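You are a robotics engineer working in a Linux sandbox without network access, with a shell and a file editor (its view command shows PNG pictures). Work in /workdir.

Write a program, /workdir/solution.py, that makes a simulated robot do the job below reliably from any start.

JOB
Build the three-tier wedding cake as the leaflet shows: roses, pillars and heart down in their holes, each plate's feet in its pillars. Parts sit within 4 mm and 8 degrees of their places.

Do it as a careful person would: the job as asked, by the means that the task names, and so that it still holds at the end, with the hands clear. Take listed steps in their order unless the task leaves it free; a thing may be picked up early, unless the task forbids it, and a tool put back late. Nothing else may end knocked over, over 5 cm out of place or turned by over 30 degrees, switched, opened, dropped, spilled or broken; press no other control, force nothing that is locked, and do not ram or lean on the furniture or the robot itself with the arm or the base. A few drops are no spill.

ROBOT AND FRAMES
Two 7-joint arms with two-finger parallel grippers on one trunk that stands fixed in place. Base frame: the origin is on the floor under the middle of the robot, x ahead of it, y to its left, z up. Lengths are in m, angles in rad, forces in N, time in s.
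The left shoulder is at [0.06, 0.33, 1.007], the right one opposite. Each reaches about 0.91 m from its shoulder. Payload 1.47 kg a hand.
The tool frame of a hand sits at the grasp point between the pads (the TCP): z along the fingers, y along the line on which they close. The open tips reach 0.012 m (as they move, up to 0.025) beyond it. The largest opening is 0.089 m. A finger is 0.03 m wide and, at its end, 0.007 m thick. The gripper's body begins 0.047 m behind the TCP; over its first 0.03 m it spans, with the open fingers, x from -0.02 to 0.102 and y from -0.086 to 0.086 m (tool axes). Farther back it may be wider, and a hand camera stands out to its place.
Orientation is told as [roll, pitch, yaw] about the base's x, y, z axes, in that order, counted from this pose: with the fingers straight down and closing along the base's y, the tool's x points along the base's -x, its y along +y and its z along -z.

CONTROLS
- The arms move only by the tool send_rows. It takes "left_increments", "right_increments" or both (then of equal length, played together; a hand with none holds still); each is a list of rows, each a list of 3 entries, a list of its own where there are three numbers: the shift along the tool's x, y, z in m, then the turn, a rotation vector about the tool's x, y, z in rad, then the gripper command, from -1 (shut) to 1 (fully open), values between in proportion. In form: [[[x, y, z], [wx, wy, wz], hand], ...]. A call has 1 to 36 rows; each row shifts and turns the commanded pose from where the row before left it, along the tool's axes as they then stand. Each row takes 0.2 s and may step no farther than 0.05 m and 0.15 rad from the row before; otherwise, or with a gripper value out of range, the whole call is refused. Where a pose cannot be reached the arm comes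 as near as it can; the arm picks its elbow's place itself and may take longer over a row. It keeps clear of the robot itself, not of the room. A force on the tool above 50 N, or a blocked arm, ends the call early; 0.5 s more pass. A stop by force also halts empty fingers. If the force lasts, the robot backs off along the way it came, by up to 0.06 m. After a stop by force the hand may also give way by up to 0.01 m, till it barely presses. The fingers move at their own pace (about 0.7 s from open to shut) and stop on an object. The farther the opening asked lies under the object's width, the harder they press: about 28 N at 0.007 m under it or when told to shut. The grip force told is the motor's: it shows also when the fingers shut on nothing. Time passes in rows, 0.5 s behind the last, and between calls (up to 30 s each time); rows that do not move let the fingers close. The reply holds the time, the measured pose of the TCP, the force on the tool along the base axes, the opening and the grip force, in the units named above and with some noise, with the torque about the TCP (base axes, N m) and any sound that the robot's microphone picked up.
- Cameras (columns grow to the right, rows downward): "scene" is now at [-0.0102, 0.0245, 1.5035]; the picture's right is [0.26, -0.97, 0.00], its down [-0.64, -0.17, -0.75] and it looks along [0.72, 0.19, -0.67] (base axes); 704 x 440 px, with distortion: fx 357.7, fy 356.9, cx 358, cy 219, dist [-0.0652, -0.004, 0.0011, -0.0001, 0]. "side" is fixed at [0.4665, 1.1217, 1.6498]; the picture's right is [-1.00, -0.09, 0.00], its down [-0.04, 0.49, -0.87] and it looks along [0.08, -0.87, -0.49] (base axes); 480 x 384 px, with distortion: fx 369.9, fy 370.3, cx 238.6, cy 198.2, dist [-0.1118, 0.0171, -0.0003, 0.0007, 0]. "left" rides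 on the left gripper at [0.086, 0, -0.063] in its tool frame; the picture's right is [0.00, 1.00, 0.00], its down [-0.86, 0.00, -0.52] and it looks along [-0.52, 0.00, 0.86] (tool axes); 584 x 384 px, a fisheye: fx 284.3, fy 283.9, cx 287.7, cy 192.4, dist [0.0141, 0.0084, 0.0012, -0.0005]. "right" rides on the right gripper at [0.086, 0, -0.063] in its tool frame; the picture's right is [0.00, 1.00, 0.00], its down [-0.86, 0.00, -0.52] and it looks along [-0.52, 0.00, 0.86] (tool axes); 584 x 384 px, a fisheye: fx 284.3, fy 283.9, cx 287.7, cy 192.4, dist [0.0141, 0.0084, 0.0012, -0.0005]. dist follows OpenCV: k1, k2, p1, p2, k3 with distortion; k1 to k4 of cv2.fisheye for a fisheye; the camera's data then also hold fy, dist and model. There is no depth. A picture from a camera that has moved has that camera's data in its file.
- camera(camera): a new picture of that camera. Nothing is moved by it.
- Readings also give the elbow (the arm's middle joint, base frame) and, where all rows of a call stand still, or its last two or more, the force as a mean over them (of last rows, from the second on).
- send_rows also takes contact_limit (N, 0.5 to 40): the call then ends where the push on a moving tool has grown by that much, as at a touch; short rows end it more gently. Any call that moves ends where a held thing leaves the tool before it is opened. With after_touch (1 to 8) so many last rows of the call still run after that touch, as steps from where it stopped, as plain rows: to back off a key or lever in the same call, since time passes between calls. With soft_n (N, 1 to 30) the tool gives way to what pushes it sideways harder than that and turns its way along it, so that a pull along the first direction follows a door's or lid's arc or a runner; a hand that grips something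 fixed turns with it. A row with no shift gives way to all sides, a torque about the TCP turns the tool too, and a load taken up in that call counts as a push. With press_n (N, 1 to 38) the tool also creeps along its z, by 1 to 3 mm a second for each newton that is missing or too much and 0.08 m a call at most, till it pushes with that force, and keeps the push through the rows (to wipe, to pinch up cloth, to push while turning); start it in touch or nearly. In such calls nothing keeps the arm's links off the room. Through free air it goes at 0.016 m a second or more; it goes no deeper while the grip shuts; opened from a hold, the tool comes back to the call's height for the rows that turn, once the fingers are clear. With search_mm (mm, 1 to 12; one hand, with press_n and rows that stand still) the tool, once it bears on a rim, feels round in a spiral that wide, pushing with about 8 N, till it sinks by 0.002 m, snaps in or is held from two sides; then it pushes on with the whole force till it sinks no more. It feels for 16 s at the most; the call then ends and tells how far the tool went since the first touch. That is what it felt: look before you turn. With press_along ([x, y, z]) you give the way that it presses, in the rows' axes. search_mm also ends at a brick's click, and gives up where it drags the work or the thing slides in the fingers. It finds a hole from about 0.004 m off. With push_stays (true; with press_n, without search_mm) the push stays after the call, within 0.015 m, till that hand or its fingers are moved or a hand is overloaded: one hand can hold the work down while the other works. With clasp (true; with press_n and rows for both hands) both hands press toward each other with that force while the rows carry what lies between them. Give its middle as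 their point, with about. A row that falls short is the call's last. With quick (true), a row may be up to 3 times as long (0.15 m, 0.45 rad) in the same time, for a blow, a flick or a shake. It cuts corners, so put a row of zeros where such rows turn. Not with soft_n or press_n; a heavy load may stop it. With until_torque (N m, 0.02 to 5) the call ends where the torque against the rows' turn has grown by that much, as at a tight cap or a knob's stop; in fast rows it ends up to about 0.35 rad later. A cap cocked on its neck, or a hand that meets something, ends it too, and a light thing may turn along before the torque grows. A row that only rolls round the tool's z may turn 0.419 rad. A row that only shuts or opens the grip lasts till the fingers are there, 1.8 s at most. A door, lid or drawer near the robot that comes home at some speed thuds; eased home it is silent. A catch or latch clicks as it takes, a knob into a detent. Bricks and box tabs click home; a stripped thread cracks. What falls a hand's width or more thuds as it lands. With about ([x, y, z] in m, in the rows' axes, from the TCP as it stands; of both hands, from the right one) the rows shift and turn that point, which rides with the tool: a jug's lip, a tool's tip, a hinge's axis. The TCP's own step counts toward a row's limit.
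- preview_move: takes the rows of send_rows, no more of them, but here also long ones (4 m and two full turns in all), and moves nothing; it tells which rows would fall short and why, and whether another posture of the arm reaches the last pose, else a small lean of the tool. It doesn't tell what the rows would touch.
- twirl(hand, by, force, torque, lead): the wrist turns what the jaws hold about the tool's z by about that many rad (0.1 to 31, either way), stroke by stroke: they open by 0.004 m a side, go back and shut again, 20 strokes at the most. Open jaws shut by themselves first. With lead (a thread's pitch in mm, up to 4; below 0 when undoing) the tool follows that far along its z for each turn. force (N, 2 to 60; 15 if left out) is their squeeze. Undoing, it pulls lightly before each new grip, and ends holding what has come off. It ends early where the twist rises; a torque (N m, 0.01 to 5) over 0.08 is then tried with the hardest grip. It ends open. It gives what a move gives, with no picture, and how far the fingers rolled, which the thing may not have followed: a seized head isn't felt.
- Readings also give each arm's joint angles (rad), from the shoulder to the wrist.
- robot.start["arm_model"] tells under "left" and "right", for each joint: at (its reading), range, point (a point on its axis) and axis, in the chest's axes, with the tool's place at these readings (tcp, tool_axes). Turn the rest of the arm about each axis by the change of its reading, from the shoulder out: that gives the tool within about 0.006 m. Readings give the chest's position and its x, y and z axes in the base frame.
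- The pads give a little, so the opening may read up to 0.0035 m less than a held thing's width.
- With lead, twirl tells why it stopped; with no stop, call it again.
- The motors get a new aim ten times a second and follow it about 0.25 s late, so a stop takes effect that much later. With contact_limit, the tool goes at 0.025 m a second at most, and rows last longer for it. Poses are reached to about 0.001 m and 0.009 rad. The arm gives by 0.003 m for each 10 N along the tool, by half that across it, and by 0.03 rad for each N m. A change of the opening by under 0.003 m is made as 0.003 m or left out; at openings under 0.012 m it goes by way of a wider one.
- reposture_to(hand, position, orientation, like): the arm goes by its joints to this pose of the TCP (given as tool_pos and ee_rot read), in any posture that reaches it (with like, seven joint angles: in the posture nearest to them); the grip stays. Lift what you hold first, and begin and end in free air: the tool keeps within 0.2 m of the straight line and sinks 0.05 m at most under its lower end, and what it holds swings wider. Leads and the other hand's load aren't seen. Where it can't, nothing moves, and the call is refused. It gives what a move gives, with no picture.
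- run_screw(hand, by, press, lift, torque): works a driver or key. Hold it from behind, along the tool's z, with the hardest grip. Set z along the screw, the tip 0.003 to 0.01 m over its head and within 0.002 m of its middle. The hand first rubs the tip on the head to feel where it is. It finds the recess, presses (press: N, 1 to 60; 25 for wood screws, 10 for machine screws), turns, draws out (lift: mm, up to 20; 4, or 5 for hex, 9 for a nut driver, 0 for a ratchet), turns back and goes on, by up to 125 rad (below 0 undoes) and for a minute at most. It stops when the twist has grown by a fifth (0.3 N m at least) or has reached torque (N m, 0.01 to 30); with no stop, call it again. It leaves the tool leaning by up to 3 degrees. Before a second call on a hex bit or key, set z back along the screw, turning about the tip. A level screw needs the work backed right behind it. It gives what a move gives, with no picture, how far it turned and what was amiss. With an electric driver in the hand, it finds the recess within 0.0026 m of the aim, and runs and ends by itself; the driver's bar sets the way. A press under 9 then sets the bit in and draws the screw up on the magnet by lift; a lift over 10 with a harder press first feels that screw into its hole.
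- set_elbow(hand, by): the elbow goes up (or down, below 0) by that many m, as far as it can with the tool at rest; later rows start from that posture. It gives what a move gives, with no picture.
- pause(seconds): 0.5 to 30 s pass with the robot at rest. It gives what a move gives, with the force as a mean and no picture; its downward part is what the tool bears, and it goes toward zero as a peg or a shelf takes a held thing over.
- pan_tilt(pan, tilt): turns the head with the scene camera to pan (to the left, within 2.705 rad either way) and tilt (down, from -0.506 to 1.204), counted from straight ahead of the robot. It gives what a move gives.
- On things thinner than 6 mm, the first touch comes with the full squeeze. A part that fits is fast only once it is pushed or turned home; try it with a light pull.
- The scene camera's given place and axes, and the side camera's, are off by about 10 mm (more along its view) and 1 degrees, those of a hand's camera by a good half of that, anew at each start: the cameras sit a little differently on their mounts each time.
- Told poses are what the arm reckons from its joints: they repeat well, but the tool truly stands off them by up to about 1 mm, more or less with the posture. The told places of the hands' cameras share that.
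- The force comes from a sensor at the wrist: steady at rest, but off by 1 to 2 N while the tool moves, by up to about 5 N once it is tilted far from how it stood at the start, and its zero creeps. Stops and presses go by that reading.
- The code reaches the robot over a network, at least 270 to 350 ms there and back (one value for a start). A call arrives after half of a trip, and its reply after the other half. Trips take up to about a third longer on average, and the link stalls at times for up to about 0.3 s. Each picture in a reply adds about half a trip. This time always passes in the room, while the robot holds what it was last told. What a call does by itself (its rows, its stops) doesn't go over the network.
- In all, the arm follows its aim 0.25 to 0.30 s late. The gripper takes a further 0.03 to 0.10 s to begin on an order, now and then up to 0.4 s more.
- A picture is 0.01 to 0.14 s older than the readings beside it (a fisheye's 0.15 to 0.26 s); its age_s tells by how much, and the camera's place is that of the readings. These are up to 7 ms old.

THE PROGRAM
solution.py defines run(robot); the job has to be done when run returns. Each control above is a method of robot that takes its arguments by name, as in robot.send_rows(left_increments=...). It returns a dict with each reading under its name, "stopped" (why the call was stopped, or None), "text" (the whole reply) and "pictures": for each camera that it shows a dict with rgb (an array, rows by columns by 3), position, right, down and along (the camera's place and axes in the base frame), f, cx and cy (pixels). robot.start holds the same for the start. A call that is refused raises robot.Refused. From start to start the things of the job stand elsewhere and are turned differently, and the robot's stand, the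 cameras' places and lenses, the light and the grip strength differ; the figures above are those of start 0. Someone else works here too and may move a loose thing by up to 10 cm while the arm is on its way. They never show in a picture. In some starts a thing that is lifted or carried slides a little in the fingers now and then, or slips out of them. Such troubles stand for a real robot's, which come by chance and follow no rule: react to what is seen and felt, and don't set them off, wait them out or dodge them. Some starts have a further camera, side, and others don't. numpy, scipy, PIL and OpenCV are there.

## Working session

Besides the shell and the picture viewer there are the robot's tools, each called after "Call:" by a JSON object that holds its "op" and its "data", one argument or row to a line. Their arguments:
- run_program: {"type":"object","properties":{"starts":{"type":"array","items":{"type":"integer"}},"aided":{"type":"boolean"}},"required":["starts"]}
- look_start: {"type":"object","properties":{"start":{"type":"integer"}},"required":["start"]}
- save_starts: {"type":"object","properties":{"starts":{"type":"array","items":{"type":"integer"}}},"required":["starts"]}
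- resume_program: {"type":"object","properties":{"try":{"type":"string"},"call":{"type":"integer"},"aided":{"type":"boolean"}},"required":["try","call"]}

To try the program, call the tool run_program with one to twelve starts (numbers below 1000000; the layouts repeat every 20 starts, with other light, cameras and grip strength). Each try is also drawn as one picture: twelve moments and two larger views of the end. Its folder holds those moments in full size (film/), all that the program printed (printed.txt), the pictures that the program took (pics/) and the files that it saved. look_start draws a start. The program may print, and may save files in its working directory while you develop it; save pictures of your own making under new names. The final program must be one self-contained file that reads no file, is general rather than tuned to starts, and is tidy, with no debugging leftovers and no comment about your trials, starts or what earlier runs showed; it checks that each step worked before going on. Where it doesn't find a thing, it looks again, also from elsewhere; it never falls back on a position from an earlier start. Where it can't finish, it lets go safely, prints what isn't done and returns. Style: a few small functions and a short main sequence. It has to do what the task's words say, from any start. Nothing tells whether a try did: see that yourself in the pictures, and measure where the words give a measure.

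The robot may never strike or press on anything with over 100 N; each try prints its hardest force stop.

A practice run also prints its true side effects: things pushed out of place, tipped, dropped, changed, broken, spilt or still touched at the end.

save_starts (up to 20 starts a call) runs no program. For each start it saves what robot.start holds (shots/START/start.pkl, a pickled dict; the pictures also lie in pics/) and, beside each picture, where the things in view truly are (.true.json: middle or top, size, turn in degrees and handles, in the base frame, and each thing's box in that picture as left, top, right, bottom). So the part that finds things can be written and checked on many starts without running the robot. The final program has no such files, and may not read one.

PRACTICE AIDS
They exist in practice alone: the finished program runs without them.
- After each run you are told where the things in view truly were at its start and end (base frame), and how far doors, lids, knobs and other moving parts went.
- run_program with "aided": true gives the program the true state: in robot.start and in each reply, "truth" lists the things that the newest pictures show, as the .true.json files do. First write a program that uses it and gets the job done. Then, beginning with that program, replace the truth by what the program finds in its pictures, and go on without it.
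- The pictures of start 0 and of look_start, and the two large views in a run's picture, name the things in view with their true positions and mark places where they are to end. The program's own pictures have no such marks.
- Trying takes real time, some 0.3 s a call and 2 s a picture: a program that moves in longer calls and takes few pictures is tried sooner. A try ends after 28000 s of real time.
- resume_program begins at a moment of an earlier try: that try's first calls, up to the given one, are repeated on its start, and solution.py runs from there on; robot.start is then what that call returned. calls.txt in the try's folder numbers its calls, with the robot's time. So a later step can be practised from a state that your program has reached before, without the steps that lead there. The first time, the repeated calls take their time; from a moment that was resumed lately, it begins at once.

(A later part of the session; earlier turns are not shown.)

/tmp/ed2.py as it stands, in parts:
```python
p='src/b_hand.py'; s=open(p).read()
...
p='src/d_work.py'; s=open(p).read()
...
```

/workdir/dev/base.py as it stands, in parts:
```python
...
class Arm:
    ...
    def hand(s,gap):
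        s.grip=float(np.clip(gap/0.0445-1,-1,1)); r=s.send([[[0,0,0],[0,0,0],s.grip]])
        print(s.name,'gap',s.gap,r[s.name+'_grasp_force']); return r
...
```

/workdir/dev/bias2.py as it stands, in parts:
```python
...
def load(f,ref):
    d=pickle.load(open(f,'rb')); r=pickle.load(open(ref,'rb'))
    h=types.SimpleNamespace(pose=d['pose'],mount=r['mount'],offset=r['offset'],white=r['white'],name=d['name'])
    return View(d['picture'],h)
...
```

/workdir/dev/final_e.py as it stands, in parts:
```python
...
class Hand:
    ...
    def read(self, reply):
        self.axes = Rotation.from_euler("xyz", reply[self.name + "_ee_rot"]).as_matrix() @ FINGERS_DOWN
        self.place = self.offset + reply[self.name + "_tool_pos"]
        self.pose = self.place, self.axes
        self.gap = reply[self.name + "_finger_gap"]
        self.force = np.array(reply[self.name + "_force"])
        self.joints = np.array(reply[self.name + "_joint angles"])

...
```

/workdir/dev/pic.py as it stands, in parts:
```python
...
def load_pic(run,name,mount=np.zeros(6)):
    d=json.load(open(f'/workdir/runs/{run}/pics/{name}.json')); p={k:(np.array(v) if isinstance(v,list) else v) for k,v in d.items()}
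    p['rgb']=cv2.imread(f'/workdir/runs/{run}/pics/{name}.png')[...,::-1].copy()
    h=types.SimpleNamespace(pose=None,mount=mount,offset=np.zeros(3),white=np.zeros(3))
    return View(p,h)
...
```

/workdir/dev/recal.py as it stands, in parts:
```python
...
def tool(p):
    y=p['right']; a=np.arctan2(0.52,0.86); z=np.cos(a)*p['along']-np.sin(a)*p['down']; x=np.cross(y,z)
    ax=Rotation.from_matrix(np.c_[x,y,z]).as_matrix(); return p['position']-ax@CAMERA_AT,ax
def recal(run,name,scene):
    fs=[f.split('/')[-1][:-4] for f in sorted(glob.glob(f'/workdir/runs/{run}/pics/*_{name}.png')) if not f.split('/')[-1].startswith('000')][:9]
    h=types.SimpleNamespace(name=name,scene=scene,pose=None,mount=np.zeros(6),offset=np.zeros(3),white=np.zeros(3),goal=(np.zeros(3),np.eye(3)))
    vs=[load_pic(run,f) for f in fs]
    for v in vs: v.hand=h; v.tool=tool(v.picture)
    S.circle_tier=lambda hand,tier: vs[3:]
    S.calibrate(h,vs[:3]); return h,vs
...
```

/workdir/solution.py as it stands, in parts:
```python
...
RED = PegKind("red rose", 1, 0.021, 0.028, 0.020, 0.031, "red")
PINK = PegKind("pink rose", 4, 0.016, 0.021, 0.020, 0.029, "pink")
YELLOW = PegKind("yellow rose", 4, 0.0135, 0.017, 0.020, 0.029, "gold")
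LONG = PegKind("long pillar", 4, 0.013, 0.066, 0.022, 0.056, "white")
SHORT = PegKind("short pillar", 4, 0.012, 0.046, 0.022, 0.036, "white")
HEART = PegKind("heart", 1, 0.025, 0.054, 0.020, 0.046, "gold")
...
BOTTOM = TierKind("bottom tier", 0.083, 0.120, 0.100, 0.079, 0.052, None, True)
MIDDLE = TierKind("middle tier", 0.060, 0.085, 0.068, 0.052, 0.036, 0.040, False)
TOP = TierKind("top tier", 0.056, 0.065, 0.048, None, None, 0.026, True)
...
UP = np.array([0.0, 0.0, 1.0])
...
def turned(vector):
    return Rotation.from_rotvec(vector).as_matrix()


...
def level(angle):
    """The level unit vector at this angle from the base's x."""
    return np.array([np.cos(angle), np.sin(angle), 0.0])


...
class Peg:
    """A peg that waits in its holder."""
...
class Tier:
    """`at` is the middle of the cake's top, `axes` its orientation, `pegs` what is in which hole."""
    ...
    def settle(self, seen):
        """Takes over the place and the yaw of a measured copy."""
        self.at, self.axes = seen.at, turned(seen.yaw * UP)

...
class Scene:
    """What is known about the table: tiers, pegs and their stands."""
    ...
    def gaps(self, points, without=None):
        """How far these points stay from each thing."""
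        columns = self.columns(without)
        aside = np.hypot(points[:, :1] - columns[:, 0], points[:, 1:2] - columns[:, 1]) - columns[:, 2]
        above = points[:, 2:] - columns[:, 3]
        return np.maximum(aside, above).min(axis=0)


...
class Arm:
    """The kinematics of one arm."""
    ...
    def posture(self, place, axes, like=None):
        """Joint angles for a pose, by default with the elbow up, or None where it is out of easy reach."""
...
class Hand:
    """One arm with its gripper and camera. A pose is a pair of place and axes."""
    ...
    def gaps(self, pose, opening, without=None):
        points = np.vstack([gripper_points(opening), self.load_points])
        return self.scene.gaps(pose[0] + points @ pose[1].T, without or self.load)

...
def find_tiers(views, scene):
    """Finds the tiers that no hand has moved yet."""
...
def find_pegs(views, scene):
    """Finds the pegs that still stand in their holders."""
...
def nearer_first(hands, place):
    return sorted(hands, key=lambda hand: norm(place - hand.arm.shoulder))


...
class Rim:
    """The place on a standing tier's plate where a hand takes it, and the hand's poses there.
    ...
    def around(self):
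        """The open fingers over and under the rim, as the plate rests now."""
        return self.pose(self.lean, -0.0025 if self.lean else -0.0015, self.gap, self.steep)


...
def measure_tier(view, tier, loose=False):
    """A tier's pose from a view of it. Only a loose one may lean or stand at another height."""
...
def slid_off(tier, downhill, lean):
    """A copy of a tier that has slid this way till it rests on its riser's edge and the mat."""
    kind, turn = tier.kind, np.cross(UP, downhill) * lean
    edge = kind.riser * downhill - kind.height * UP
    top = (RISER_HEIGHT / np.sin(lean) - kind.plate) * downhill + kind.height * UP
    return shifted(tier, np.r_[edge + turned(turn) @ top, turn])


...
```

```bash
cd /workdir && for f in x19 x20 x21 x22 x23; do echo "--- $f"; cut -c1-220 src/$f.py; done; ls dev; ls runs/088_start186240 | grep -v '^v' ; sed -n 240,262p runs/088_start186240/calls.txt | cut -c1-160; sed -n 392,410p runs/068_start264805/calls.txt | cut -c1-160
```

```text
--- x19
def run(robot):
    s = robot.start
    print("clock", s["clock"], "R", s["right_tool_pos"], s["right_ee_rot"], "F", s["right_force"], "gap", s["right_finger_gap"], s.get("stopped"))
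    for cam in ("left", "right"):
        for t in robot.camera(camera=cam).get("truth", []):
            if "tier" in t["name"] and "bottom" not in t["name"]: print(cam, t["name"], t["centre"], t["yaw"], t.get("tilt"))
--- x20
RESUME = b'gASVYxEAAAAAAAB9lCiMA21hdJSMFm51bXB5Ll9jb3JlLm11bHRpYXJyYXmUjAZzY2FsYXKUk5SMBW51bXB5lIwFZHR5cGWUk5SMAmY4lImIh5RSlChLA4wBPJROTk5K/////0r/////SwB0lGJDCBB83KK8p+c/lIaUUpSMBnN0YW5kc5RdlCgoaARoCkMIDc3Qm7Zc6j+UhpRSl
VARIANTS = ["plain"]
ROUNDS = 4
def run(robot):
    hands = resumed(robot); scene = hands[0].scene; hand = hands[0]; tier = scene.tiers[MIDDLE]
    state = dict(variant=None, where=None); hands[1].rest()
    def yaw():
        at = hand.place + PEG_AHEAD * level(bearing(hand.axes[:, 2]))
        ts = [t for t in robot.camera(camera="left")["truth"] if "short pillar" in t["name"] and norm(np.array(t["centre"][:2]) - at[:2]) < 0.03]
        return (ts[0]["yaw"], ts[0].get("tilt")) if ts else None
    plain = Hand.release
    def spy(self, opening):
        a, force = yaw(), self.force
        if state["variant"] == "lift":
            self.follow([self.raised(0.001)])
        if state["variant"] == "small":
            self.set_gap(opening - 0.009)
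        plain(self, opening); b = yaw()
        self.move(self.raised(0.03), step=0.012); c = yaw()
        log("SPIN", state["variant"], state["where"], state["first"], a, b, c, force - state["free"])
    Hand.release = spy
    look = Hand.look
    pegs = sorted([p for p in scene.pegs if p.kind is SHORT], key=lambda p: norm(p.at - tier.at))
    homes = [p.at.copy() for p in pegs]; count = 0
    for r in range(ROUNDS):
        for peg, home, number in zip(pegs, homes, (7, 4, 6, 5)):
            for where in ("cake", "holder"):
                state["variant"], state["where"] = VARIANTS[(r + number) % len(VARIANTS)], where
                goal = tier.holes()[0][number] if where == "cake" else home
                _, pick, put = plan_grip(hands, peg, goal, 0.0)
                seat = take_peg(hand, peg, pick); state["first"], state["free"] = yaw(), hand.force
                if where == "cake":
                    home[:] = peg.at; goal = sight_hole(hand, tier, number, seat, put)
                else:
                    hand.travel((goal - put @ seat + (SHORT.pin + 0.012) * UP, put))
                insert_peg(hand, SHORT, (goal - put @ seat, put)); peg.at = goal.copy()
--- x21
_look_for_peg, _failed = look_for_peg, set()
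def look_for_peg(hand, kind, near, axes):
    found = _look_for_peg(hand, kind, near, axes)
    if hand.scene.unconfirmed and kind in (PINK, SHORT, HEART) and kind not in _failed:
        _failed.add(kind); raise Trouble("practice: check of the " + kind.name)
    return found
--- x22
RESUME = b'gASVYBAAAAAAAAB9lCiMA21hdJSMFm51bXB5Ll9jb3JlLm11bHRpYXJyYXmUjAZzY2FsYXKUk5SMBW51bXB5lIwFZHR5cGWUk5SMAmY4lImIh5RSlChLA4wBPJROTk5K/////0r/////SwB0lGJDCBB83KK8p+c/lIaUUpSMBnN0YW5kc5RdlCgoaARoCkMIDc3Qm7Zc6j+UhpRSl

_above = above
def above(hand, kind, seat, axes):
    place, _ = _above(hand, kind, seat, axes)
    if hand.scene.unconfirmed: place[:2] = peg_pose(kind, seat, axes)[0][:2]
    return place, axes
--- x23
_hover, _failed = hover_tier, set()
def hover_tier(hand, helper, goal, over_hand):
    _hover(hand, helper, goal, over_hand)
    if goal.kind not in _failed:
        _failed.add(goal.kind); raise Trouble("practice: put back the " + goal.kind.name)
audit.py
base.py
bias.py
bias2.py
bite.py
bites.py
cache.py
cal.pkl
calfit.py
cam.py
carrysim.py
common.py
drop1.py
endcheck.py
ends.py
final_a.py
final_b.py
final_c.py
final_d.py
final_e.py
fix18l.npy
fix18r.npy
lean1.py
lg.sh
m.png
m1.png
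m2.png
measure.py
mk20.sh
mont.py
off.py
off2.py
old060.py
peek.py
pic.py
pk.py
plan.py
plansim.py
probe1.py
probes.py
q5.py
recal.py
recal_all.py
regrip.py
res.py
resid.py
sc.py
show.py
slide.py
src_025
src_031
src_037
src_058
src_059
src_060
src_062
src_070
src_087
sum.py
t.py
t1.py
t10.py
t11.py
t12.py
t13.py
t14.py
t15.py
t2.py
t3.py
t4.py
t5.py
t6.py
t7.py
t8.py
t9.py
tipcmp.py
tipcmp2.py
tipcmp3.py
tips.py
tipshow.py
tipstat.pkl
tipstat.py
tl.sh
try_e.py
u1.py
u2.py
u3.py
w1.py
w2.py
w3.py
w4.py
w5.py
x12_solution.py
calls.txt
film
film.png
log.txt
pics
printed.txt
solution.py
state_long_pillar.pkl
state_pink_rose.pkl
240 393.4 s send_rows
241 394.6 s send_rows
242 394.9 s camera
243 398.2 s send_rows
244 398.5 s camera
245 400.2 s send_rows
246 401.9 s send_rows
247 403.7 s send_rows
248 406.4 s send_rows
249 407.6 s send_rows
250 409.4 s send_rows
251 411.6 s send_rows
252 411.9 s camera
253 412.4 s camera
254 412.8 s camera
255 414.2 s send_rows
256 416.0 s send_rows
257 417.5 s reposture_to
258 419.1 s reposture_to
259 421.4 s reposture_to
260 422.4 s send_rows
261 423.6 s send_rows
262 425.4 s send_rows
392 715.1 s send_rows
393 717.4 s send_rows
394 720.3 s send_rows
395 721.7 s send_rows
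396 725.0 s send_rows
397 727.5 s send_rows
398 729.7 s send_rows
399 731.1 s send_rows
400 733.0 s send_rows
401 735.3 s send_rows
402 736.5 s send_rows
403 738.2 s send_rows
404 740.2 s reposture_to
405 741.3 s send_rows
406 742.5 s send_rows
407 744.2 s send_rows
408 745.8 s reposture_to
409 747.3 s reposture_to
410 749.7 s reposture_to
```

```bash
cd /workdir && cat dev/recal.py dev/pk.py; grep -n "lean \|leaning\|TROUBLE\|picture" runs/088_start186240/log.txt | tail -40 | cut -c1-200
```

```text
import sys,glob,types,numpy as np
sys.path.insert(0,'/workdir/dev'); sys.path.insert(0,'/workdir')
import solution as S
from pic import *
np.set_printoptions(precision=2,suppress=True,linewidth=200)
def tool(p):
    y=p['right']; a=np.arctan2(0.52,0.86); z=np.cos(a)*p['along']-np.sin(a)*p['down']; x=np.cross(y,z)
    ax=Rotation.from_matrix(np.c_[x,y,z]).as_matrix(); return p['position']-ax@CAMERA_AT,ax
def recal(run,name,scene):
    fs=[f.split('/')[-1][:-4] for f in sorted(glob.glob(f'/workdir/runs/{run}/pics/*_{name}.png')) if not f.split('/')[-1].startswith('000')][:9]
    h=types.SimpleNamespace(name=name,scene=scene,pose=None,mount=np.zeros(6),offset=np.zeros(3),white=np.zeros(3),goal=(np.zeros(3),np.eye(3)))
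    vs=[load_pic(run,f) for f in fs]
    for v in vs: v.hand=h; v.tool=tool(v.picture)
    S.circle_tier=lambda hand,tier: vs[3:]
    S.calibrate(h,vs[:3]); return h,vs
if __name__=='__main__':
    for r in sys.argv[1:]:
      for d in sorted(glob.glob('/workdir/runs/'+r+'*')):
        run=d.split('/')[-1]; sc=Scene(); out=run
        for n in('left','right'):
            h,vs=recal(run,n,sc); out+=' | %s %s'%((h.mount[:3]*1e3).round(1),np.degrees(h.mount[3:]).round(1))
        print(out,'off',(h.offset*1e3).round(1),(sc.tiers[BOTTOM].at*1e3).round(1))
import sys,pickle,numpy as np,cv2
items=sys.argv[2:]; x0,y0,x1,y1,z=map(int,sys.argv[1].split(','))
T=[]
for it in items:
    run,n=it.split(':')
    im=pickle.load(open('/workdir/runs/%s/v%03d.pkl'%(run,int(n)),'rb'))['picture']['rgb'][y0:y1,x0:x1,::-1]
    im=np.clip(im*(235/np.percentile(im,99.5)),0,255).astype(np.uint8)
    im=cv2.resize(im,None,fx=z/10,fy=z/10,interpolation=cv2.INTER_CUBIC); cv2.putText(im,run[:3]+':'+n,(4,18),0,0.6,(0,255,255),2); T.append(im)
c=3
while len(T)%c: T.append(T[0]*0)
cv2.imwrite('/workdir/dev/m.png',np.vstack([np.hstack(T[i:i+c]) for i in range(0,len(T),c)]))
465:lean 0.9658 -0.0354 [0.8916 0.361  0.8166] [13. 30.]
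466:TROUBLE the middle tier lies too low for the fingers
467:   picture 80 left
468:   picture 81 right
481:   picture 82 left
484:   picture 83 left
487:   picture 84 left
492:   picture 85 right
495:   picture 86 right
498:   picture 87 right
518:   picture 88 right
520:   picture 89 left
521:lean 0.9057 -0.0326 [0.8916 0.361  0.8166] [13. 30.]
522:TROUBLE the middle tier lies too low for the fingers
523:   picture 90 left
524:   picture 91 right
537:   picture 92 left
540:   picture 93 left
543:   picture 94 left
548:   picture 95 right
551:   picture 96 right
554:   picture 97 right
574:   picture 98 right
576:   picture 99 left
577:lean 0.9448 -0.0469 [0.8916 0.361  0.8166] [13. 30.]
578:TROUBLE the middle tier lies too low for the fingers
579:   picture 100 left
580:   picture 101 right
593:   picture 102 left
596:   picture 103 left
599:   picture 104 left
604:   picture 105 right
607:   picture 106 right
610:   picture 107 right
630:   picture 108 right
632:   picture 109 left
633:lean 0.9461 -0.0316 [0.8916 0.361  0.8166] [13. 30.]
634:TROUBLE the middle tier lies too low for the fingers
635:   picture 110 left
636:   picture 111 right
```

```bash
cd /workdir && python dev/pk.py 0,0,584,384,9 088_start186240:79 088_start186240:89 088_start186240:88 && cp dev/m.png dev/m1.png; ls runs/068_start264805/pics | tail -30 | grep png; cat dev/drop1.py dev/pic.py | cut -c1-200; ls runs/088_start186240/film
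```

```text
588_left.png
591_left.png
596_right.png
599_right.png
602_right.png
609_left.png
610_right.png
624_left.png
627_left.png
630_left.png
635_right.png
638_right.png
641_right.png
649_left.png
650_right.png
import sys; sys.path.insert(0,'/workdir/dev')
from recal import *
run='068_start264805'; sc=Scene(); L,lv=recal(run,'left',sc); R,rv=recal(run,'right',sc)
def V(f):
    v=load_pic(run,f); v.hand=R if 'right' in f else L; v.tool=tool(v.picture); return v
find_tiers(lv[:3]+rv[:3],sc); t=sc.tiers[TOP]; t.settle(measure_tier(V('438_right'),t)); print('riser',t.at*1e3,'bottom',sc.tiers[BOTTOM].at*1e3)
l=measure_lean(V('493_right'),t); print((l.at-t.at)*1e3,np.degrees([np.arccos(l.axes[2,2]),bearing(l.axes[:,2]),l.yaw]), 'plate', (l.at-l.axes[:,2]*TOP.height-np.r_[t.at[:2],sc.mat])*1e3)
import sys,json,cv2,numpy as np,types
sys.path.insert(0,'/workdir')
from solution import *
def load_pic(run,name,mount=np.zeros(6)):
    d=json.load(open(f'/workdir/runs/{run}/pics/{name}.json')); p={k:(np.array(v) if isinstance(v,list) else v) for k,v in d.items()}
    p['rgb']=cv2.imread(f'/workdir/runs/{run}/pics/{name}.png')[...,::-1].copy()
    h=types.SimpleNamespace(pose=None,mount=mount,offset=np.zeros(3),white=np.zeros(3))
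    return View(p,h)
def spots(view,points):
    cell = norm(points[1, 0] - points[0, 0])
    image = brightness(view.colours(points))
    kernel = np.ones((int(0.02 / cell) | 1,) * 2)
    ground = cv2.morphologyEx(cv2.GaussianBlur(image, (0, 0), 0.0005 / cell), cv2.MORPH_CLOSE, kernel)
    excess = 0.78 - image / ground
    count, labels, stats, _ = cv2.connectedComponentsWithStats((excess > 0).astype(np.uint8))
    for label in range(1, count):
        left, top, width, height, area = stats[label]; window = np.s_[top:top + height, left:left + width]
        diameter = 2 * cell * np.sqrt(area / np.pi)
        if 0.004<diameter<0.02: yield points[window][labels[window]==label].mean(0), diameter, width/height, area/width/height, ground[window].min()/np.percentile(ground,95), (image/ground)[window].mi
if __name__=='__main__':
    np.set_printoptions(precision=4,suppress=True)
    tier=Tier(MIDDLE,[0.781,0.056,0.946],radians(1))
    for n in ('431_left','481_left','496_left'):
        v=load_pic('058_start123450',n); H=tier.holes()[0]
        for p,*r in spots(v,grid(tier.at,0.074,0.0004)):
            i=norm(H-p,axis=1).argmin(); print(n,i,((p-H[i])*1e3).round(1)[:2],np.round(r,4))
00_0s.png
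01_35s.png
02_60s.png
03_97s.png
04_144s.png
05_200s.png
06_252s.png
07_356s.png
08_478s.png
09_592s.png
10_648s.png
11_716s.png
```

View /workdir/dev/m1.png

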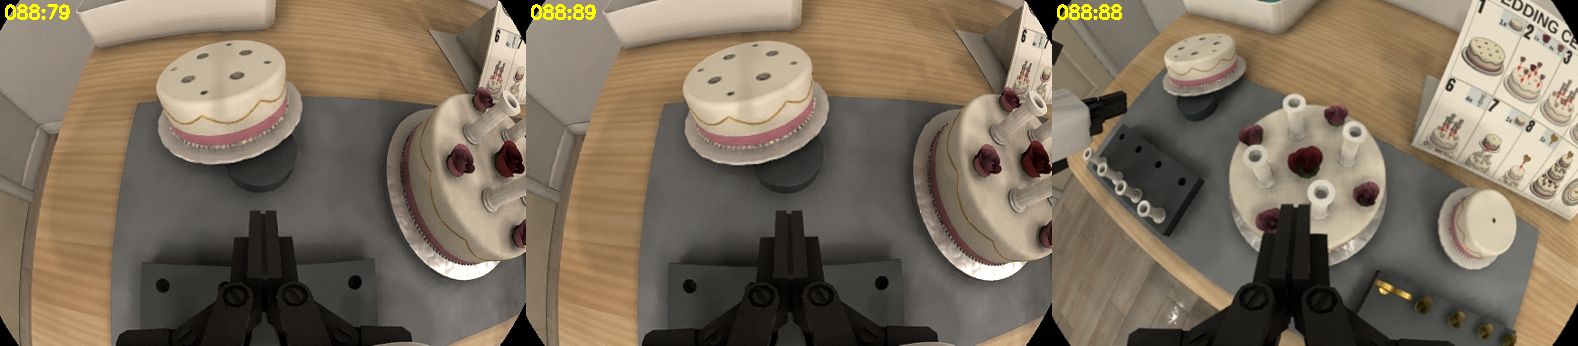

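```bash
cd /workdir && cat dev/carrysim.py | cut -c1-200 | head -40; ls runs/088_start58321/*.pkl | grep state; nproc; python - <<'E'
import pickle,numpy as np
np.set_printoptions(precision=3,suppress=True,linewidth=200)
d=pickle.load(open('/workdir/runs/088_start58321/state_short_pillar.pkl','rb'))
print(d['mat'],d['stands'][:4],[t[:2] for t in d['tiers']]); print(d['hands'][0][4]['limits'],d['hands'][1][4]['limits'])
E
```

```text
import sys,importlib.util,glob,json,pickle,types,numpy as np
sys.argv=[sys.argv[0],sys.argv[1],sys.argv[2],sys.argv[3],sys.argv[4]]
spec=importlib.util.spec_from_file_location('solution',sys.argv[1]); S=importlib.util.module_from_spec(spec); sys.modules['solution']=S; spec.loader.exec_module(S)
sys.path.insert(0,'/workdir/dev')
import plansim as P
from solution import *
from multiprocessing import Pool
RISE=float(sys.argv[4])
def cyl(points,c,r,z0,z1):
    a=np.hypot(*(points[:,:2]-c[:2]).T)-r; b=np.maximum(points[:,2]-z1,z0-points[:,2])
    return np.where((a>0)&(b>0),np.hypot(a,b),np.maximum(a,b)).min()
def job(a):
    lay,seed=a; hands,sc=P.make(lay,np.random.default_rng(seed*20+lay),1.0); rows=[]
    def place(hands,peg,tier,number): sc.pegs.remove(peg); tier.pegs[number]=peg.kind
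    def ptier(hands,tier,below,pillar):
        hand,helper=nearer_first(hands,tier.at); kind=tier.kind
        t=below.at+(pillar.height+kind.height-0.005)*UP
        hp=facing(t,aim(helper.heading_to(t),radians(52)),0.21,up=13); H=hp[0]+gripper_points(0)@hp[1].T
        goal=Tier(kind,below.at+(pillar.height+kind.height)*UP,below.yaw); rim=Rim(hand,tier)
        def move(*poses,**k): hand.goal=hand.pose=poses[-1]; hand.place,hand.axes=poses[-1]
        hand.move=move; hand.follow=lambda *a,**k:None; hand.gap=0.004; hand.look=lambda:None; hand.goal=rim.around()
        lifted=S.lift_tier(hand,tier,rim); target=bringing(hand,lifted,goal,RISE); up=hand.raised(target[0][2]-hand.goal[0][2]); r=hand.route(up); assert r[0] is hand.goal and r[1] is up; lifted.at=li
        first,second=hand.route(target); way=[p for pair in zip((start,first,second),(first,second,target)) for p in between(*pair,0.01,0.05)]
        c0=start[1].T@(lifted.at-start[0]); hg=[];under=[];reach=[]
        for p in way:
            c=p[0]+p[1]@c0
            hg.append(min(cyl(H,c,kind.cake,c[2]-kind.height,c[2]),cyl(H,c,kind.plate,c[2]-kind.height,c[2]-kind.height+.006)))
            if norm((c-below.at)[:2])<kind.plate+below.kind.pillars+pillar.radius: under.append(c[2]-goal.at[2])
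        for p in way[::4]: reach.append(P.elbow(hand,p))
        rows.append([1e3*norm((second[0]-target[0])[:2]),1e3*(second[0][2]-target[0][2]),1e3*min(hg),1e3*min(under),100*min(reach),1e3*(first[0][2]-target[0][2])])
        hand.load,hand.load_points=None,np.zeros((0,3))
        tier.at=goal.at; tier.placed=tier.handled=True
    S.place_peg,S.place_tier,S.checkpoint=place,ptier,lambda *a:0
    S.build(hands,sc); return rows
if __name__=='__main__':
    A=np.array(Pool(2).map(job,[(l,s) for l in range(20) for s in range(int(sys.argv[2]))]))
    for i,n in enumerate(('middle','top')):
        print(n,'back used',(A[:,i,0]>1).sum(),'of',len(A))
        for j,m in enumerate(('back','arrives above target','helper gap','plate over pillar tops','elbow','first above target')): print('  %-24s'%m,np.percentile(A[:,i,j],[0,10,50,90,100]).round(0))
runs/088_start58321/state_heart.pkl
runs/088_start58321/state_long_pillar.pkl
runs/088_start58321/state_middle_tier.pkl
runs/088_start58321/state_pink_rose.pkl
runs/088_start58321/state_short_pillar.pkl
runs/088_start58321/state_top_tier.pkl
runs/088_start58321/state_yellow_rose.pkl
2
0.7376443398372725 [(np.float64(0.823983648120557), np.float64(0.2967528716536403), 0.04, np.float64(0.7626443398372725)), (np.float64(0.8316395998277277), np.float64(-0.22901022750064187), 0.026, np.float64(0.7626443398372725)), (np.float64(0.6234999999999999), np.float64(-0.1305), 0.038, np.float64(0.7606443398372725)), (np.float64(0.6234999999999999), np.float64(-0.1905), 0.038, np.float64(0.7606443398372725))] [('bottom tier', array([0.776, 0.032, 0.821])), ('middle tier', array([0.776, 0.032, 0.947])), ('top tier', array([ 0.832, -0.229,  0.819]))]
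[[-3.054  3.054]
 [-2.025  2.059]
 [-3.054  3.054]
 [-0.052  3.159]
 [-3.054  3.054]
 [-1.658  3.107]
 [-3.054  3.054]] [[-3.054  3.054]
 [-2.025  2.059]
 [-3.054  3.054]
 [-0.052  3.159]
 [-3.054  3.054]
 [-1.658  3.107]
 [-3.054  3.054]]
```

```bash
cd /workdir && cat > dev/fallsim.py <<'E'
import sys,pickle,types,numpy as np
sys.path.insert(0,'/workdir')
import solution as S
from solution import *
from multiprocessing import Pool
np.set_printoptions(precision=1,suppress=True,linewidth=220)
K={k.name:k for k in (RED,PINK,YELLOW,LONG,SHORT,HEART,BOTTOM,MIDDLE,TOP)}
def state(f):
    d=pickle.load(open(f,'rb')); sc=Scene(); sc.mat,sc.stands=d['mat'],d['stands']
    for n,at,axes,placed,pegs in d['tiers']:
        t=sc.tiers[K[n]]=Tier(K[n],at,0); t.axes,t.placed,t.pegs=axes,placed,{i:K[k] for i,k in pegs.items()}; t.handled=placed and n!=BOTTOM.name
    for n,at,yaw in d['pegs']: sc.pegs.append(Peg(K[n],at))
    hands=[]
    for name,(mount,offset,white,opening,arm) in zip(('left','right'),d['hands']):
        h=Hand.__new__(Hand); h.name,h.scene,h.mount,h.offset,h.white,h.opening=name,sc,mount,offset,white,opening
        h.arm=Arm.__new__(Arm); h.arm.__dict__=arm; h.side=h.arm.side; h.load,h.load_points=None,np.zeros((0,3)); hands.append(h)
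    return hands,sc
def job(a):
    kind,d,l=a; kind=K[kind]
    hands,sc=state('/workdir/runs/088_start58321/state_%s_pillar.pkl'%('long' if kind is MIDDLE else 'short'))
    tier=sc.tiers[kind]; hand=nearer_first(hands,tier.at)[0]
    leaning=slid_off(tier,level(radians(d)),radians(l)); tilt=leaning.axes@turned(-leaning.yaw*UP); out=[]
    plate=leaning.at-leaning.axes[:,2]*kind.height
    if norm((plate-sc.tiers[BOTTOM].at)[:2])<kind.plate+BOTTOM.cake: return 'x'
    for heading,steep,bite in product(range(-60,121,10),(4,10,16,22,28,34,40),(0.027,0.016,0.012)):
        rim=Rim(hand,tier,radians(heading),radians(steep),bite); place,axes=rim.around()
        entry=leaning.at+tilt@(place-tier.at-0.002*rim.inward),tilt@axes
        g=hand.gaps(entry,rim.gap,tier)
        if g[0]>0.002 and g.min()>-0.002:
            o=(entry[0]+0.027*entry[1][:,0],entry[1]); g2=hand.gaps(o,rim.gap,tier)
            if g2[0]>0 and g2.min()>-0.002: out.append((abs(heading-35),steep,-bite,heading,entry))
    for _,steep,bite,heading,entry in sorted(out,key=lambda o:o[:3]):
        if hand.arm.posture(*entry) is not None: return '%d/%d/%d'%(heading,steep,-bite*1e3)
    return '-' if not out else 'ik'
if __name__=='__main__':
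    L=(11,13,15,18,21)
    for kind in ('middle tier','top tier'):
        R=Pool(2).map(job,[(kind,d,l) for d in range(0,360,30) for l in L]); print(kind,L)
        for i,d in enumerate(range(0,360,30)): print('%4d '%d+''.join('%-12s'%r for r in R[i*len(L):(i+1)*len(L)]))
E
time python dev/fallsim.py
```

```text
middle tier (11, 13, 15, 18, 21)
   0 x           x           x           x           x           
  30 x           x           x           x           x           
  60 x           x           x           x           x           
  90 x           x           x           x           x           
 120 x           x           x           x           x           
 150 x           x           x           x           x           
 180 x           x           x           x           x           
 210 x           x           x           x           x           
 240 x           x           x           x           x           
 270 x           x           x           x           x           
 300 x           x           x           x           x           
 330 x           x           x           x           x           
top tier (11, 13, 15, 18, 21)
   0 10/28/12    20/22/12    20/22/16    30/22/12    30/16/16    
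  30 30/22/16    30/16/12    30/16/16    30/4/12     30/4/27     
  60 ik          40/16/16    40/10/16    30/4/16     30/4/27     
  90 ik          ik          10/34/12    40/4/16     30/4/27     
 120 ik          ik          40/22/12    40/16/16    40/16/27    
 150 60/34/16    50/34/16    50/28/12    40/34/16    40/28/16    
 180 70/40/16    60/40/16    60/40/16    50/40/12    50/40/16    
 210 ik          ik          ik          ik          ik          
 240 ik          ik          ik          ik          ik          
 270 -           -           -           -           -           
 300 -50/40/12   -40/40/12   -40/40/12   -30/40/12   -40/34/16   
 330 -20/28/12   -10/22/12   -10/22/16   0/22/12     0/22/16     
real	0m27.219s
user	0m39.204s
sys	0m13.413s
```

```bash
cd /workdir && python - <<'E'
import re
s=open('dev/fallsim.py').read()
s=s.replace("hands,sc=state('/workdir/runs/088_start58321/state_%s_pillar.pkl'%('long' if kind is MIDDLE else 'short'))","hands,sc=state('/workdir/runs/088_start186240/state_long_pillar.pkl' if kind is MIDDLE else '/workdir/runs/088_start58321/state_short_pillar.pkl')")
s=s.replace("for heading,steep,bite in product(range(-60,121,10),(4,10,16,22,28,34,40),(0.027,0.016,0.012)):\n        rim=Rim(hand,tier,radians(heading),radians(steep),bite)","for m,heading,steep,bite in product(MIRROR,range(-90,121,10),(4,10,16,22,28,34,40),(0.027,0.016,0.012)):\n        rim=Rim(types.SimpleNamespace(side=hand.side*m),tier,radians(heading)*m,radians(steep),bite)")
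s=s.replace("out.append((abs(heading-35),steep,-bite,heading,entry))","out.append((abs(heading-35)+1000*(m<0),steep,-bite,heading,entry))")
s=s.replace("return '%d/%d/%d'%(heading,steep,-bite*1e3)","return '%s%d/%d/%d'%('m'*(_>500),heading,steep,-bite*1e3)")
s=s.replace("return '-' if not out else 'ik'","return '-' if not out else 'ik%d..%d'%(min(o[3] for o in out),max(o[3] for o in out))")
s=s.replace("def job(a):","MIRROR=(1,-1)\ndef job(a):").replace("%-12s","%-14s")
open('dev/fallsim.py','w').write(s)
E
time python dev/fallsim.py
```

```text
middle tier (11, 13, 15, 18, 21)
   0 20/22/12      20/22/16      30/22/16      30/16/16      30/10/16      
  30 -10/22/12     0/28/12       0/22/16       10/22/12      10/22/16      
  60 -40/40/12     -50/40/12     -40/40/12     -50/16/12     -40/28/12     
  90 m0/40/12      m10/40/16     m20/40/12     m20/40/16     -80/40/16     
 120 m-30/40/16    m-20/40/16    m-10/40/12    m-10/40/27    m0/40/16      
 150 m-50/40/27    m-50/40/27    m-60/40/16    m-40/40/16    m-50/40/27    
 180 50/40/16      40/40/12      40/40/12      40/40/16      40/40/16      
 210 50/34/27      50/28/16      40/28/16      40/22/16      40/22/27      
 240 30/40/16      40/22/12      40/16/27      40/10/27      40/4/27       
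 270 0/40/12       40/10/12      40/4/16       30/4/27       30/4/27       
 300 40/16/16      40/10/16      30/4/27       30/4/27       30/4/27       
 330 30/22/16      30/16/16      30/10/27      30/4/27       30/4/27       
top tier (11, 13, 15, 18, 21)
   0 10/28/12      20/22/12      20/22/16      30/22/12      30/16/16      
  30 30/22/16      30/16/12      30/16/16      30/4/12       30/4/27       
  60 m70/40/16     40/16/16      40/10/16      30/4/16       30/4/27       
  90 ik80..100     ik70..110     10/34/12      40/4/16       30/4/27       
 120 ik110..120    ik100..120    40/22/12      40/16/16      40/16/27      
 150 60/34/16      50/34/16      50/28/12      40/34/16      40/28/16      
 180 70/40/16      60/40/16      60/40/16      50/40/12      50/40/16      
 210 ik90..120     ik90..120     ik80..120     ik80..120     ik-90..120    
 240 ik120..120    ik120..120    m-30/40/16    m-30/40/27    m-20/40/27    
 270 ik-90..-80    ik-90..-70    m0/40/16      m10/40/16     m10/40/27     
 300 -50/40/12     -40/40/12     -40/40/12     -30/40/12     -40/34/16     
 330 -20/28/12     -10/22/12     -10/22/16     0/22/12       0/22/16       
real	2m41.229s
user	3m37.267s
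sys	1m26.018s
```

```bash
cd /workdir && cat > dev/fallsim2.py <<'E'
import sys; sys.path.insert(0,'/workdir/dev')
from fallsim import *
def job(a):
    kind,d,l=a; kind=K[kind]
    hands,sc=state('/workdir/runs/088_start186240/state_long_pillar.pkl' if kind is MIDDLE else '/workdir/runs/088_start58321/state_short_pillar.pkl')
    tier=sc.tiers[kind]; hand=nearer_first(hands,tier.at)[0]
    leaning=slid_off(tier,level(radians(d)),radians(l)); tilt=leaning.axes@turned(-leaning.yaw*UP); out=[]
    for heading,steep,bite in product(range(-60,81,5),(4,10,16,22,28,34,40,46),(0.016,0.012,0.009)):
        Rim.BITE=bite; rim=Rim(hand,tier,radians(heading),radians(steep),bite); place,axes=rim.around()
        entry=leaning.at+tilt@(place-tier.at-0.002*rim.inward),tilt@axes
        g=hand.gaps(entry,rim.gap,tier)
        if g[0]>0.002 and g.min()>-0.001:
            o=(entry[0]-0.02*entry[1][:,2],entry[1]); g2=hand.gaps(o,rim.gap,tier)
            if g2[0]>0 and g2.min()>-0.002: out.append((abs(heading-30)+2*steep-bite*5e3,steep,-bite,heading,entry))
    for _,steep,bite,heading,entry in sorted(out,key=lambda o:o[:3]):
        if hand.arm.posture(*entry) is not None: return '%d/%d/%d'%(heading,steep,-bite*1e3)
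    return '-' if not out else 'ik%d..%d'%(min(o[3] for o in out),max(o[3] for o in out))
if __name__=='__main__':
    L=(11,12,13,15,18,21)
    for kind in ('middle tier','top tier'):
        R=Pool(2).map(job,[(kind,d,l) for d in range(0,360,30) for l in L]); print(kind,L)
        for i,d in enumerate(range(0,360,30)): print('%4d '%d+''.join('%-14s'%r for r in R[i*len(L):(i+1)*len(L)]))
E
time python dev/fallsim2.py
```

```text
middle tier (11, 12, 13, 15, 18, 21)
   0 20/22/16      25/22/16      20/16/16      20/10/16      20/4/16       30/4/16       
  30 -10/22/16     -5/22/16      0/22/16       10/22/16      20/22/16      25/22/16      
  60 -40/40/16     -35/40/16     -40/34/16     -40/28/16     -45/16/16     -35/16/16     
  90 -             -             -             ik-60..-60    -60/40/9      -55/22/12     
 120 -             -             -             -             -             -             
 150 ik80..80      ik75..80      ik70..80      ik65..80      ik65..80      ik60..80      
 180 55/40/16      55/40/16      50/40/16      50/40/16      45/40/16      55/34/16      
 210 60/28/16      60/28/16      65/22/16      60/22/16      60/16/16      60/10/16      
 240 30/46/16      35/34/16      35/34/16      55/10/16      55/4/16       50/4/16       
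 270 10/40/12      20/34/12      50/22/12      45/4/16       40/4/16       35/4/16       
 300 -20/40/12     45/34/16      50/16/16      30/4/16       30/4/16       30/4/16       
 330 30/16/16      30/16/16      30/10/16      30/4/16       30/4/16       30/4/16       
top tier (11, 12, 13, 15, 18, 21)
   0 5/22/16       15/22/16      20/22/16      30/22/16      10/4/16       25/4/16       
  30 30/22/16      30/22/16      30/16/16      30/10/16      30/4/16       30/4/16       
  60 -25/46/16     50/22/16      50/16/16      50/10/16      30/4/16       30/4/16       
  90 5/46/16       5/46/16       5/46/16       25/34/12      45/4/16       40/4/16       
 120 35/46/12      35/46/16      35/40/16      40/34/16      45/16/16      60/4/16       
 150 65/34/16      60/34/16      60/34/16      60/28/16      75/16/16      65/16/16      
 180 75/40/16      65/40/16      65/40/16      60/40/16      45/46/16      65/34/16      
 210 -             -             -             ik75..80      ik75..80      ik70..80      
 240 -             -             -             -             -             -             
 270 -60/46/9      ik-60..-60    ik-60..-60    -55/46/9      -50/40/9      -40/28/9      
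 300 -25/34/9      -25/34/9      -30/34/12     -40/34/16     -30/34/16     -35/22/16     
 330 -20/28/16     -15/22/16     -10/22/16     0/22/16       10/22/16      15/22/16      /workdir/solution.py:1029: RuntimeWarning: invalid value encountered in arccos
  slant = np.arccos((plate ** 2 + reach ** 2 - cake ** 2) / (2 * plate * reach))
/workdir/solution.py:1029: RuntimeWarning: invalid value encountered in arccos
  slant = np.arccos((plate ** 2 + reach ** 2 - cake ** 2) / (2 * plate * reach))
/workdir/solution.py:1029: RuntimeWarning: invalid value encountered in arccos
  slant = np.arccos((plate ** 2 + reach ** 2 - cake ** 2) / (2 * plate * reach))
/workdir/solution.py:1029: RuntimeWarning: invalid value encountered in arccos
  slant = np.arccos((plate ** 2 + reach ** 2 - cake ** 2) / (2 * plate * reach))

real	2m1.269s
user	2m45.564s
sys	1m6.955s
```

```bash
cd /workdir && sed -i 's/Rim.BITE=bite; //; s/(0.016,0.012,0.009)/(0.020,0.016,0.012)/' dev/fallsim2.py && time python dev/fallsim2.py
```

```text
middle tier (11, 12, 13, 15, 18, 21)
   0 5/22/20       15/22/20      20/22/20      20/16/20      10/4/20       25/4/20       
  30 -20/22/20     -15/22/20     -10/22/20     0/22/20       5/22/20       10/22/20      
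  60 -55/40/20     -50/40/20     -45/40/20     -40/34/20     -35/28/20     -45/16/20     
  90 -             -             -             -             -             -             
 120 -             -             -             -             -             -             
 150 65/46/12      60/46/12      60/46/12      60/46/16      55/46/16      55/46/16      
 180 55/40/20      50/40/20      50/40/20      45/40/20      30/46/20      55/28/20      
 210 55/34/20      55/28/20      50/28/20      65/16/20      55/16/20      50/10/20      
 240 25/46/20      25/46/20      45/16/12      50/10/20      45/4/20       40/4/20       
 270 -5/46/20      -5/46/20      30/22/12      40/4/20       30/4/20       30/4/20       
 300 40/22/20      40/16/20      35/10/20      30/4/20       30/4/20       30/4/20       
 330 30/22/20      25/16/20      30/16/20      30/10/20      30/4/20       30/4/20       
top tier (11, 12, 13, 15, 18, 21)
   0 0/22/16       0/22/20       10/22/20      5/16/20       10/10/20      10/4/20       
  30 30/22/16      30/22/20      30/22/20      30/16/20      20/4/20       30/4/20       
  60 45/22/16      45/22/20      40/22/20      35/16/20      30/4/20       30/4/20       
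  90 5/46/16       0/46/16       0/46/20       0/46/20       30/10/20      30/4/20       
 120 35/46/16      30/46/16      30/46/20      30/34/20      55/10/20      55/4/20       
 150 60/34/20      55/34/20      55/34/20      60/28/20      60/22/20      60/16/20      
 180 80/34/16      75/40/20      65/40/20      60/40/20      65/34/20      70/28/20      
 210 -             -             ik80..80      70/46/12      65/46/12      65/46/12      
 240 -             -             -             -             -             -             
 270 -             -             -             -             -60/46/12     -60/40/16     
 300 -60/40/16     -55/40/16     -60/40/20     -40/34/16     -40/34/20     -35/34/20     
 330 -25/28/16     -20/22/16     -20/22/20     -15/22/20     -15/16/20     0/22/20       
real	2m4.331s
user	2m48.974s
sys	1m8.354s
```

```bash
cd /workdir && cp -r src dev/src_090 && cat > dev/mkstate.py <<'E'
import sys,pickle,base64; sys.path.insert(0,'/workdir/dev')
from recal import *
run='068_start264805'; sc=Scene(); L,lv=recal(run,'left',sc); R,rv=recal(run,'right',sc)
def V(f):
    v=load_pic(run,f); v.hand=R if 'right' in f else L; v.tool=tool(v.picture); return v
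find_tiers(lv[:3]+rv[:3],sc); find_pegs(lv[:3]+rv[:3],sc); t=sc.tiers[TOP]; t.settle(measure_tier(V('438_right'),t))
b,m=sc.tiers[BOTTOM],sc.tiers[MIDDLE]; m.at=b.at+(LONG.height+MIDDLE.height)*UP; m.axes=b.axes; m.placed=True
b.pegs={0:RED,**dict.fromkeys(range(1,5),PINK),**dict.fromkeys(range(5,9),LONG)}; m.pegs={**dict.fromkeys(range(4),YELLOW),**dict.fromkeys(range(4,8),SHORT)}
other=pickle.load(open('/workdir/runs/088_start58321/state_short_pillar.pkl','rb'))
d=dict(mat=sc.mat,stands=sc.stands,tiers=[(t.kind.name,t.at,t.axes,t.placed,{n:k.name for n,k in t.pegs.items()}) for t in sc.tiers.values()],pegs=[(p.kind.name,p.at,p.yaw) for p in sc.pegs if p.kind is HEART],
  hands=[(h.mount,h.offset,h.white,o,x[4]) for h,o,x in zip((L,R),(0.0,0.0),other['hands'])])
pickle.dump(d,open('/workdir/dev/state_068.pkl','wb')); print(d['tiers'],d['pegs'],len(d['stands']))
E
python dev/mkstate.py | cut -c1-600; cat > dev/res.sh <<'E'
#!/bin/bash
# res.sh state.pkl experiment.py
cd /workdir; python - "$1" <<'P' > src/x_state.py
import sys,base64; print("RESUME =",base64.b64encode(open(sys.argv[1],'rb').read()))
P
cd src; cat a_*.py b_*.py c_*.py d_*.py e_*.py z_dev.py x_state.py $2 > ../solution.py; rm x_state.py; cd ..; python -c "import solution"
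E
chmod +x dev/res.sh; sed -n 400,420p runs/068_start264805/calls.txt | tr '\n' ';'; sed -n 262,266p runs/088_start186240/calls.txt | tr '\n' ';'
```

```text
[('bottom tier', array([0.78, 0.04, 0.82]), array([[ 1., -0.,  0.],
       [ 0.,  1.,  0.],
       [ 0.,  0.,  1.]]), True, {0: 'red rose', 1: 'pink rose', 2: 'pink rose', 3: 'pink rose', 4: 'pink rose', 5: 'long pillar', 6: 'long pillar', 7: 'long pillar', 8: 'long pillar'}), ('middle tier', array([0.78, 0.04, 0.95]), array([[ 1., -0.,  0.],
       [ 0.,  1.,  0.],
       [ 0.,  0.,  1.]]), True, {0: 'yellow rose', 1: 'yellow rose', 2: 'yellow rose', 3: 'yellow rose', 4: 'short pillar', 5: 'short pillar', 6: 'short pillar', 7: 'short pillar'}), ('top tier', array([ 0.84, -0.23,  0.82]), array([[ 1.  , -0.01,  0.  ],
       [ 0.01,  1.  ,  0.  ],
       [ 0.  ,  0.  ,  1.  ]]), False, {})] [('heart', array([ 0.7 , -0.13,  0.76]), 0.0)] 20
400 733.0 s send_rows;401 735.3 s send_rows;402 736.5 s send_rows;403 738.2 s send_rows;404 740.2 s reposture_to;405 741.3 s send_rows;406 742.5 s send_rows;407 744.2 s send_rows;408 745.8 s reposture_to;409 747.3 s reposture_to;410 749.7 s reposture_to;411 750.8 s send_rows;412 752.0 s send_rows;413 753.5 s send_rows;414 755.6 s reposture_to;415 756.7 s send_rows;416 757.0 s camera;417 759.6 s reposture_to;418 760.6 s send_rows;419 760.9 s camera;420 763.0 s reposture_to;262 425.4 s send_rows;263 428.2 s reposture_to;264 430.0 s send_rows;265 431.4 s send_rows;266 432.7 s send_rows;
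```

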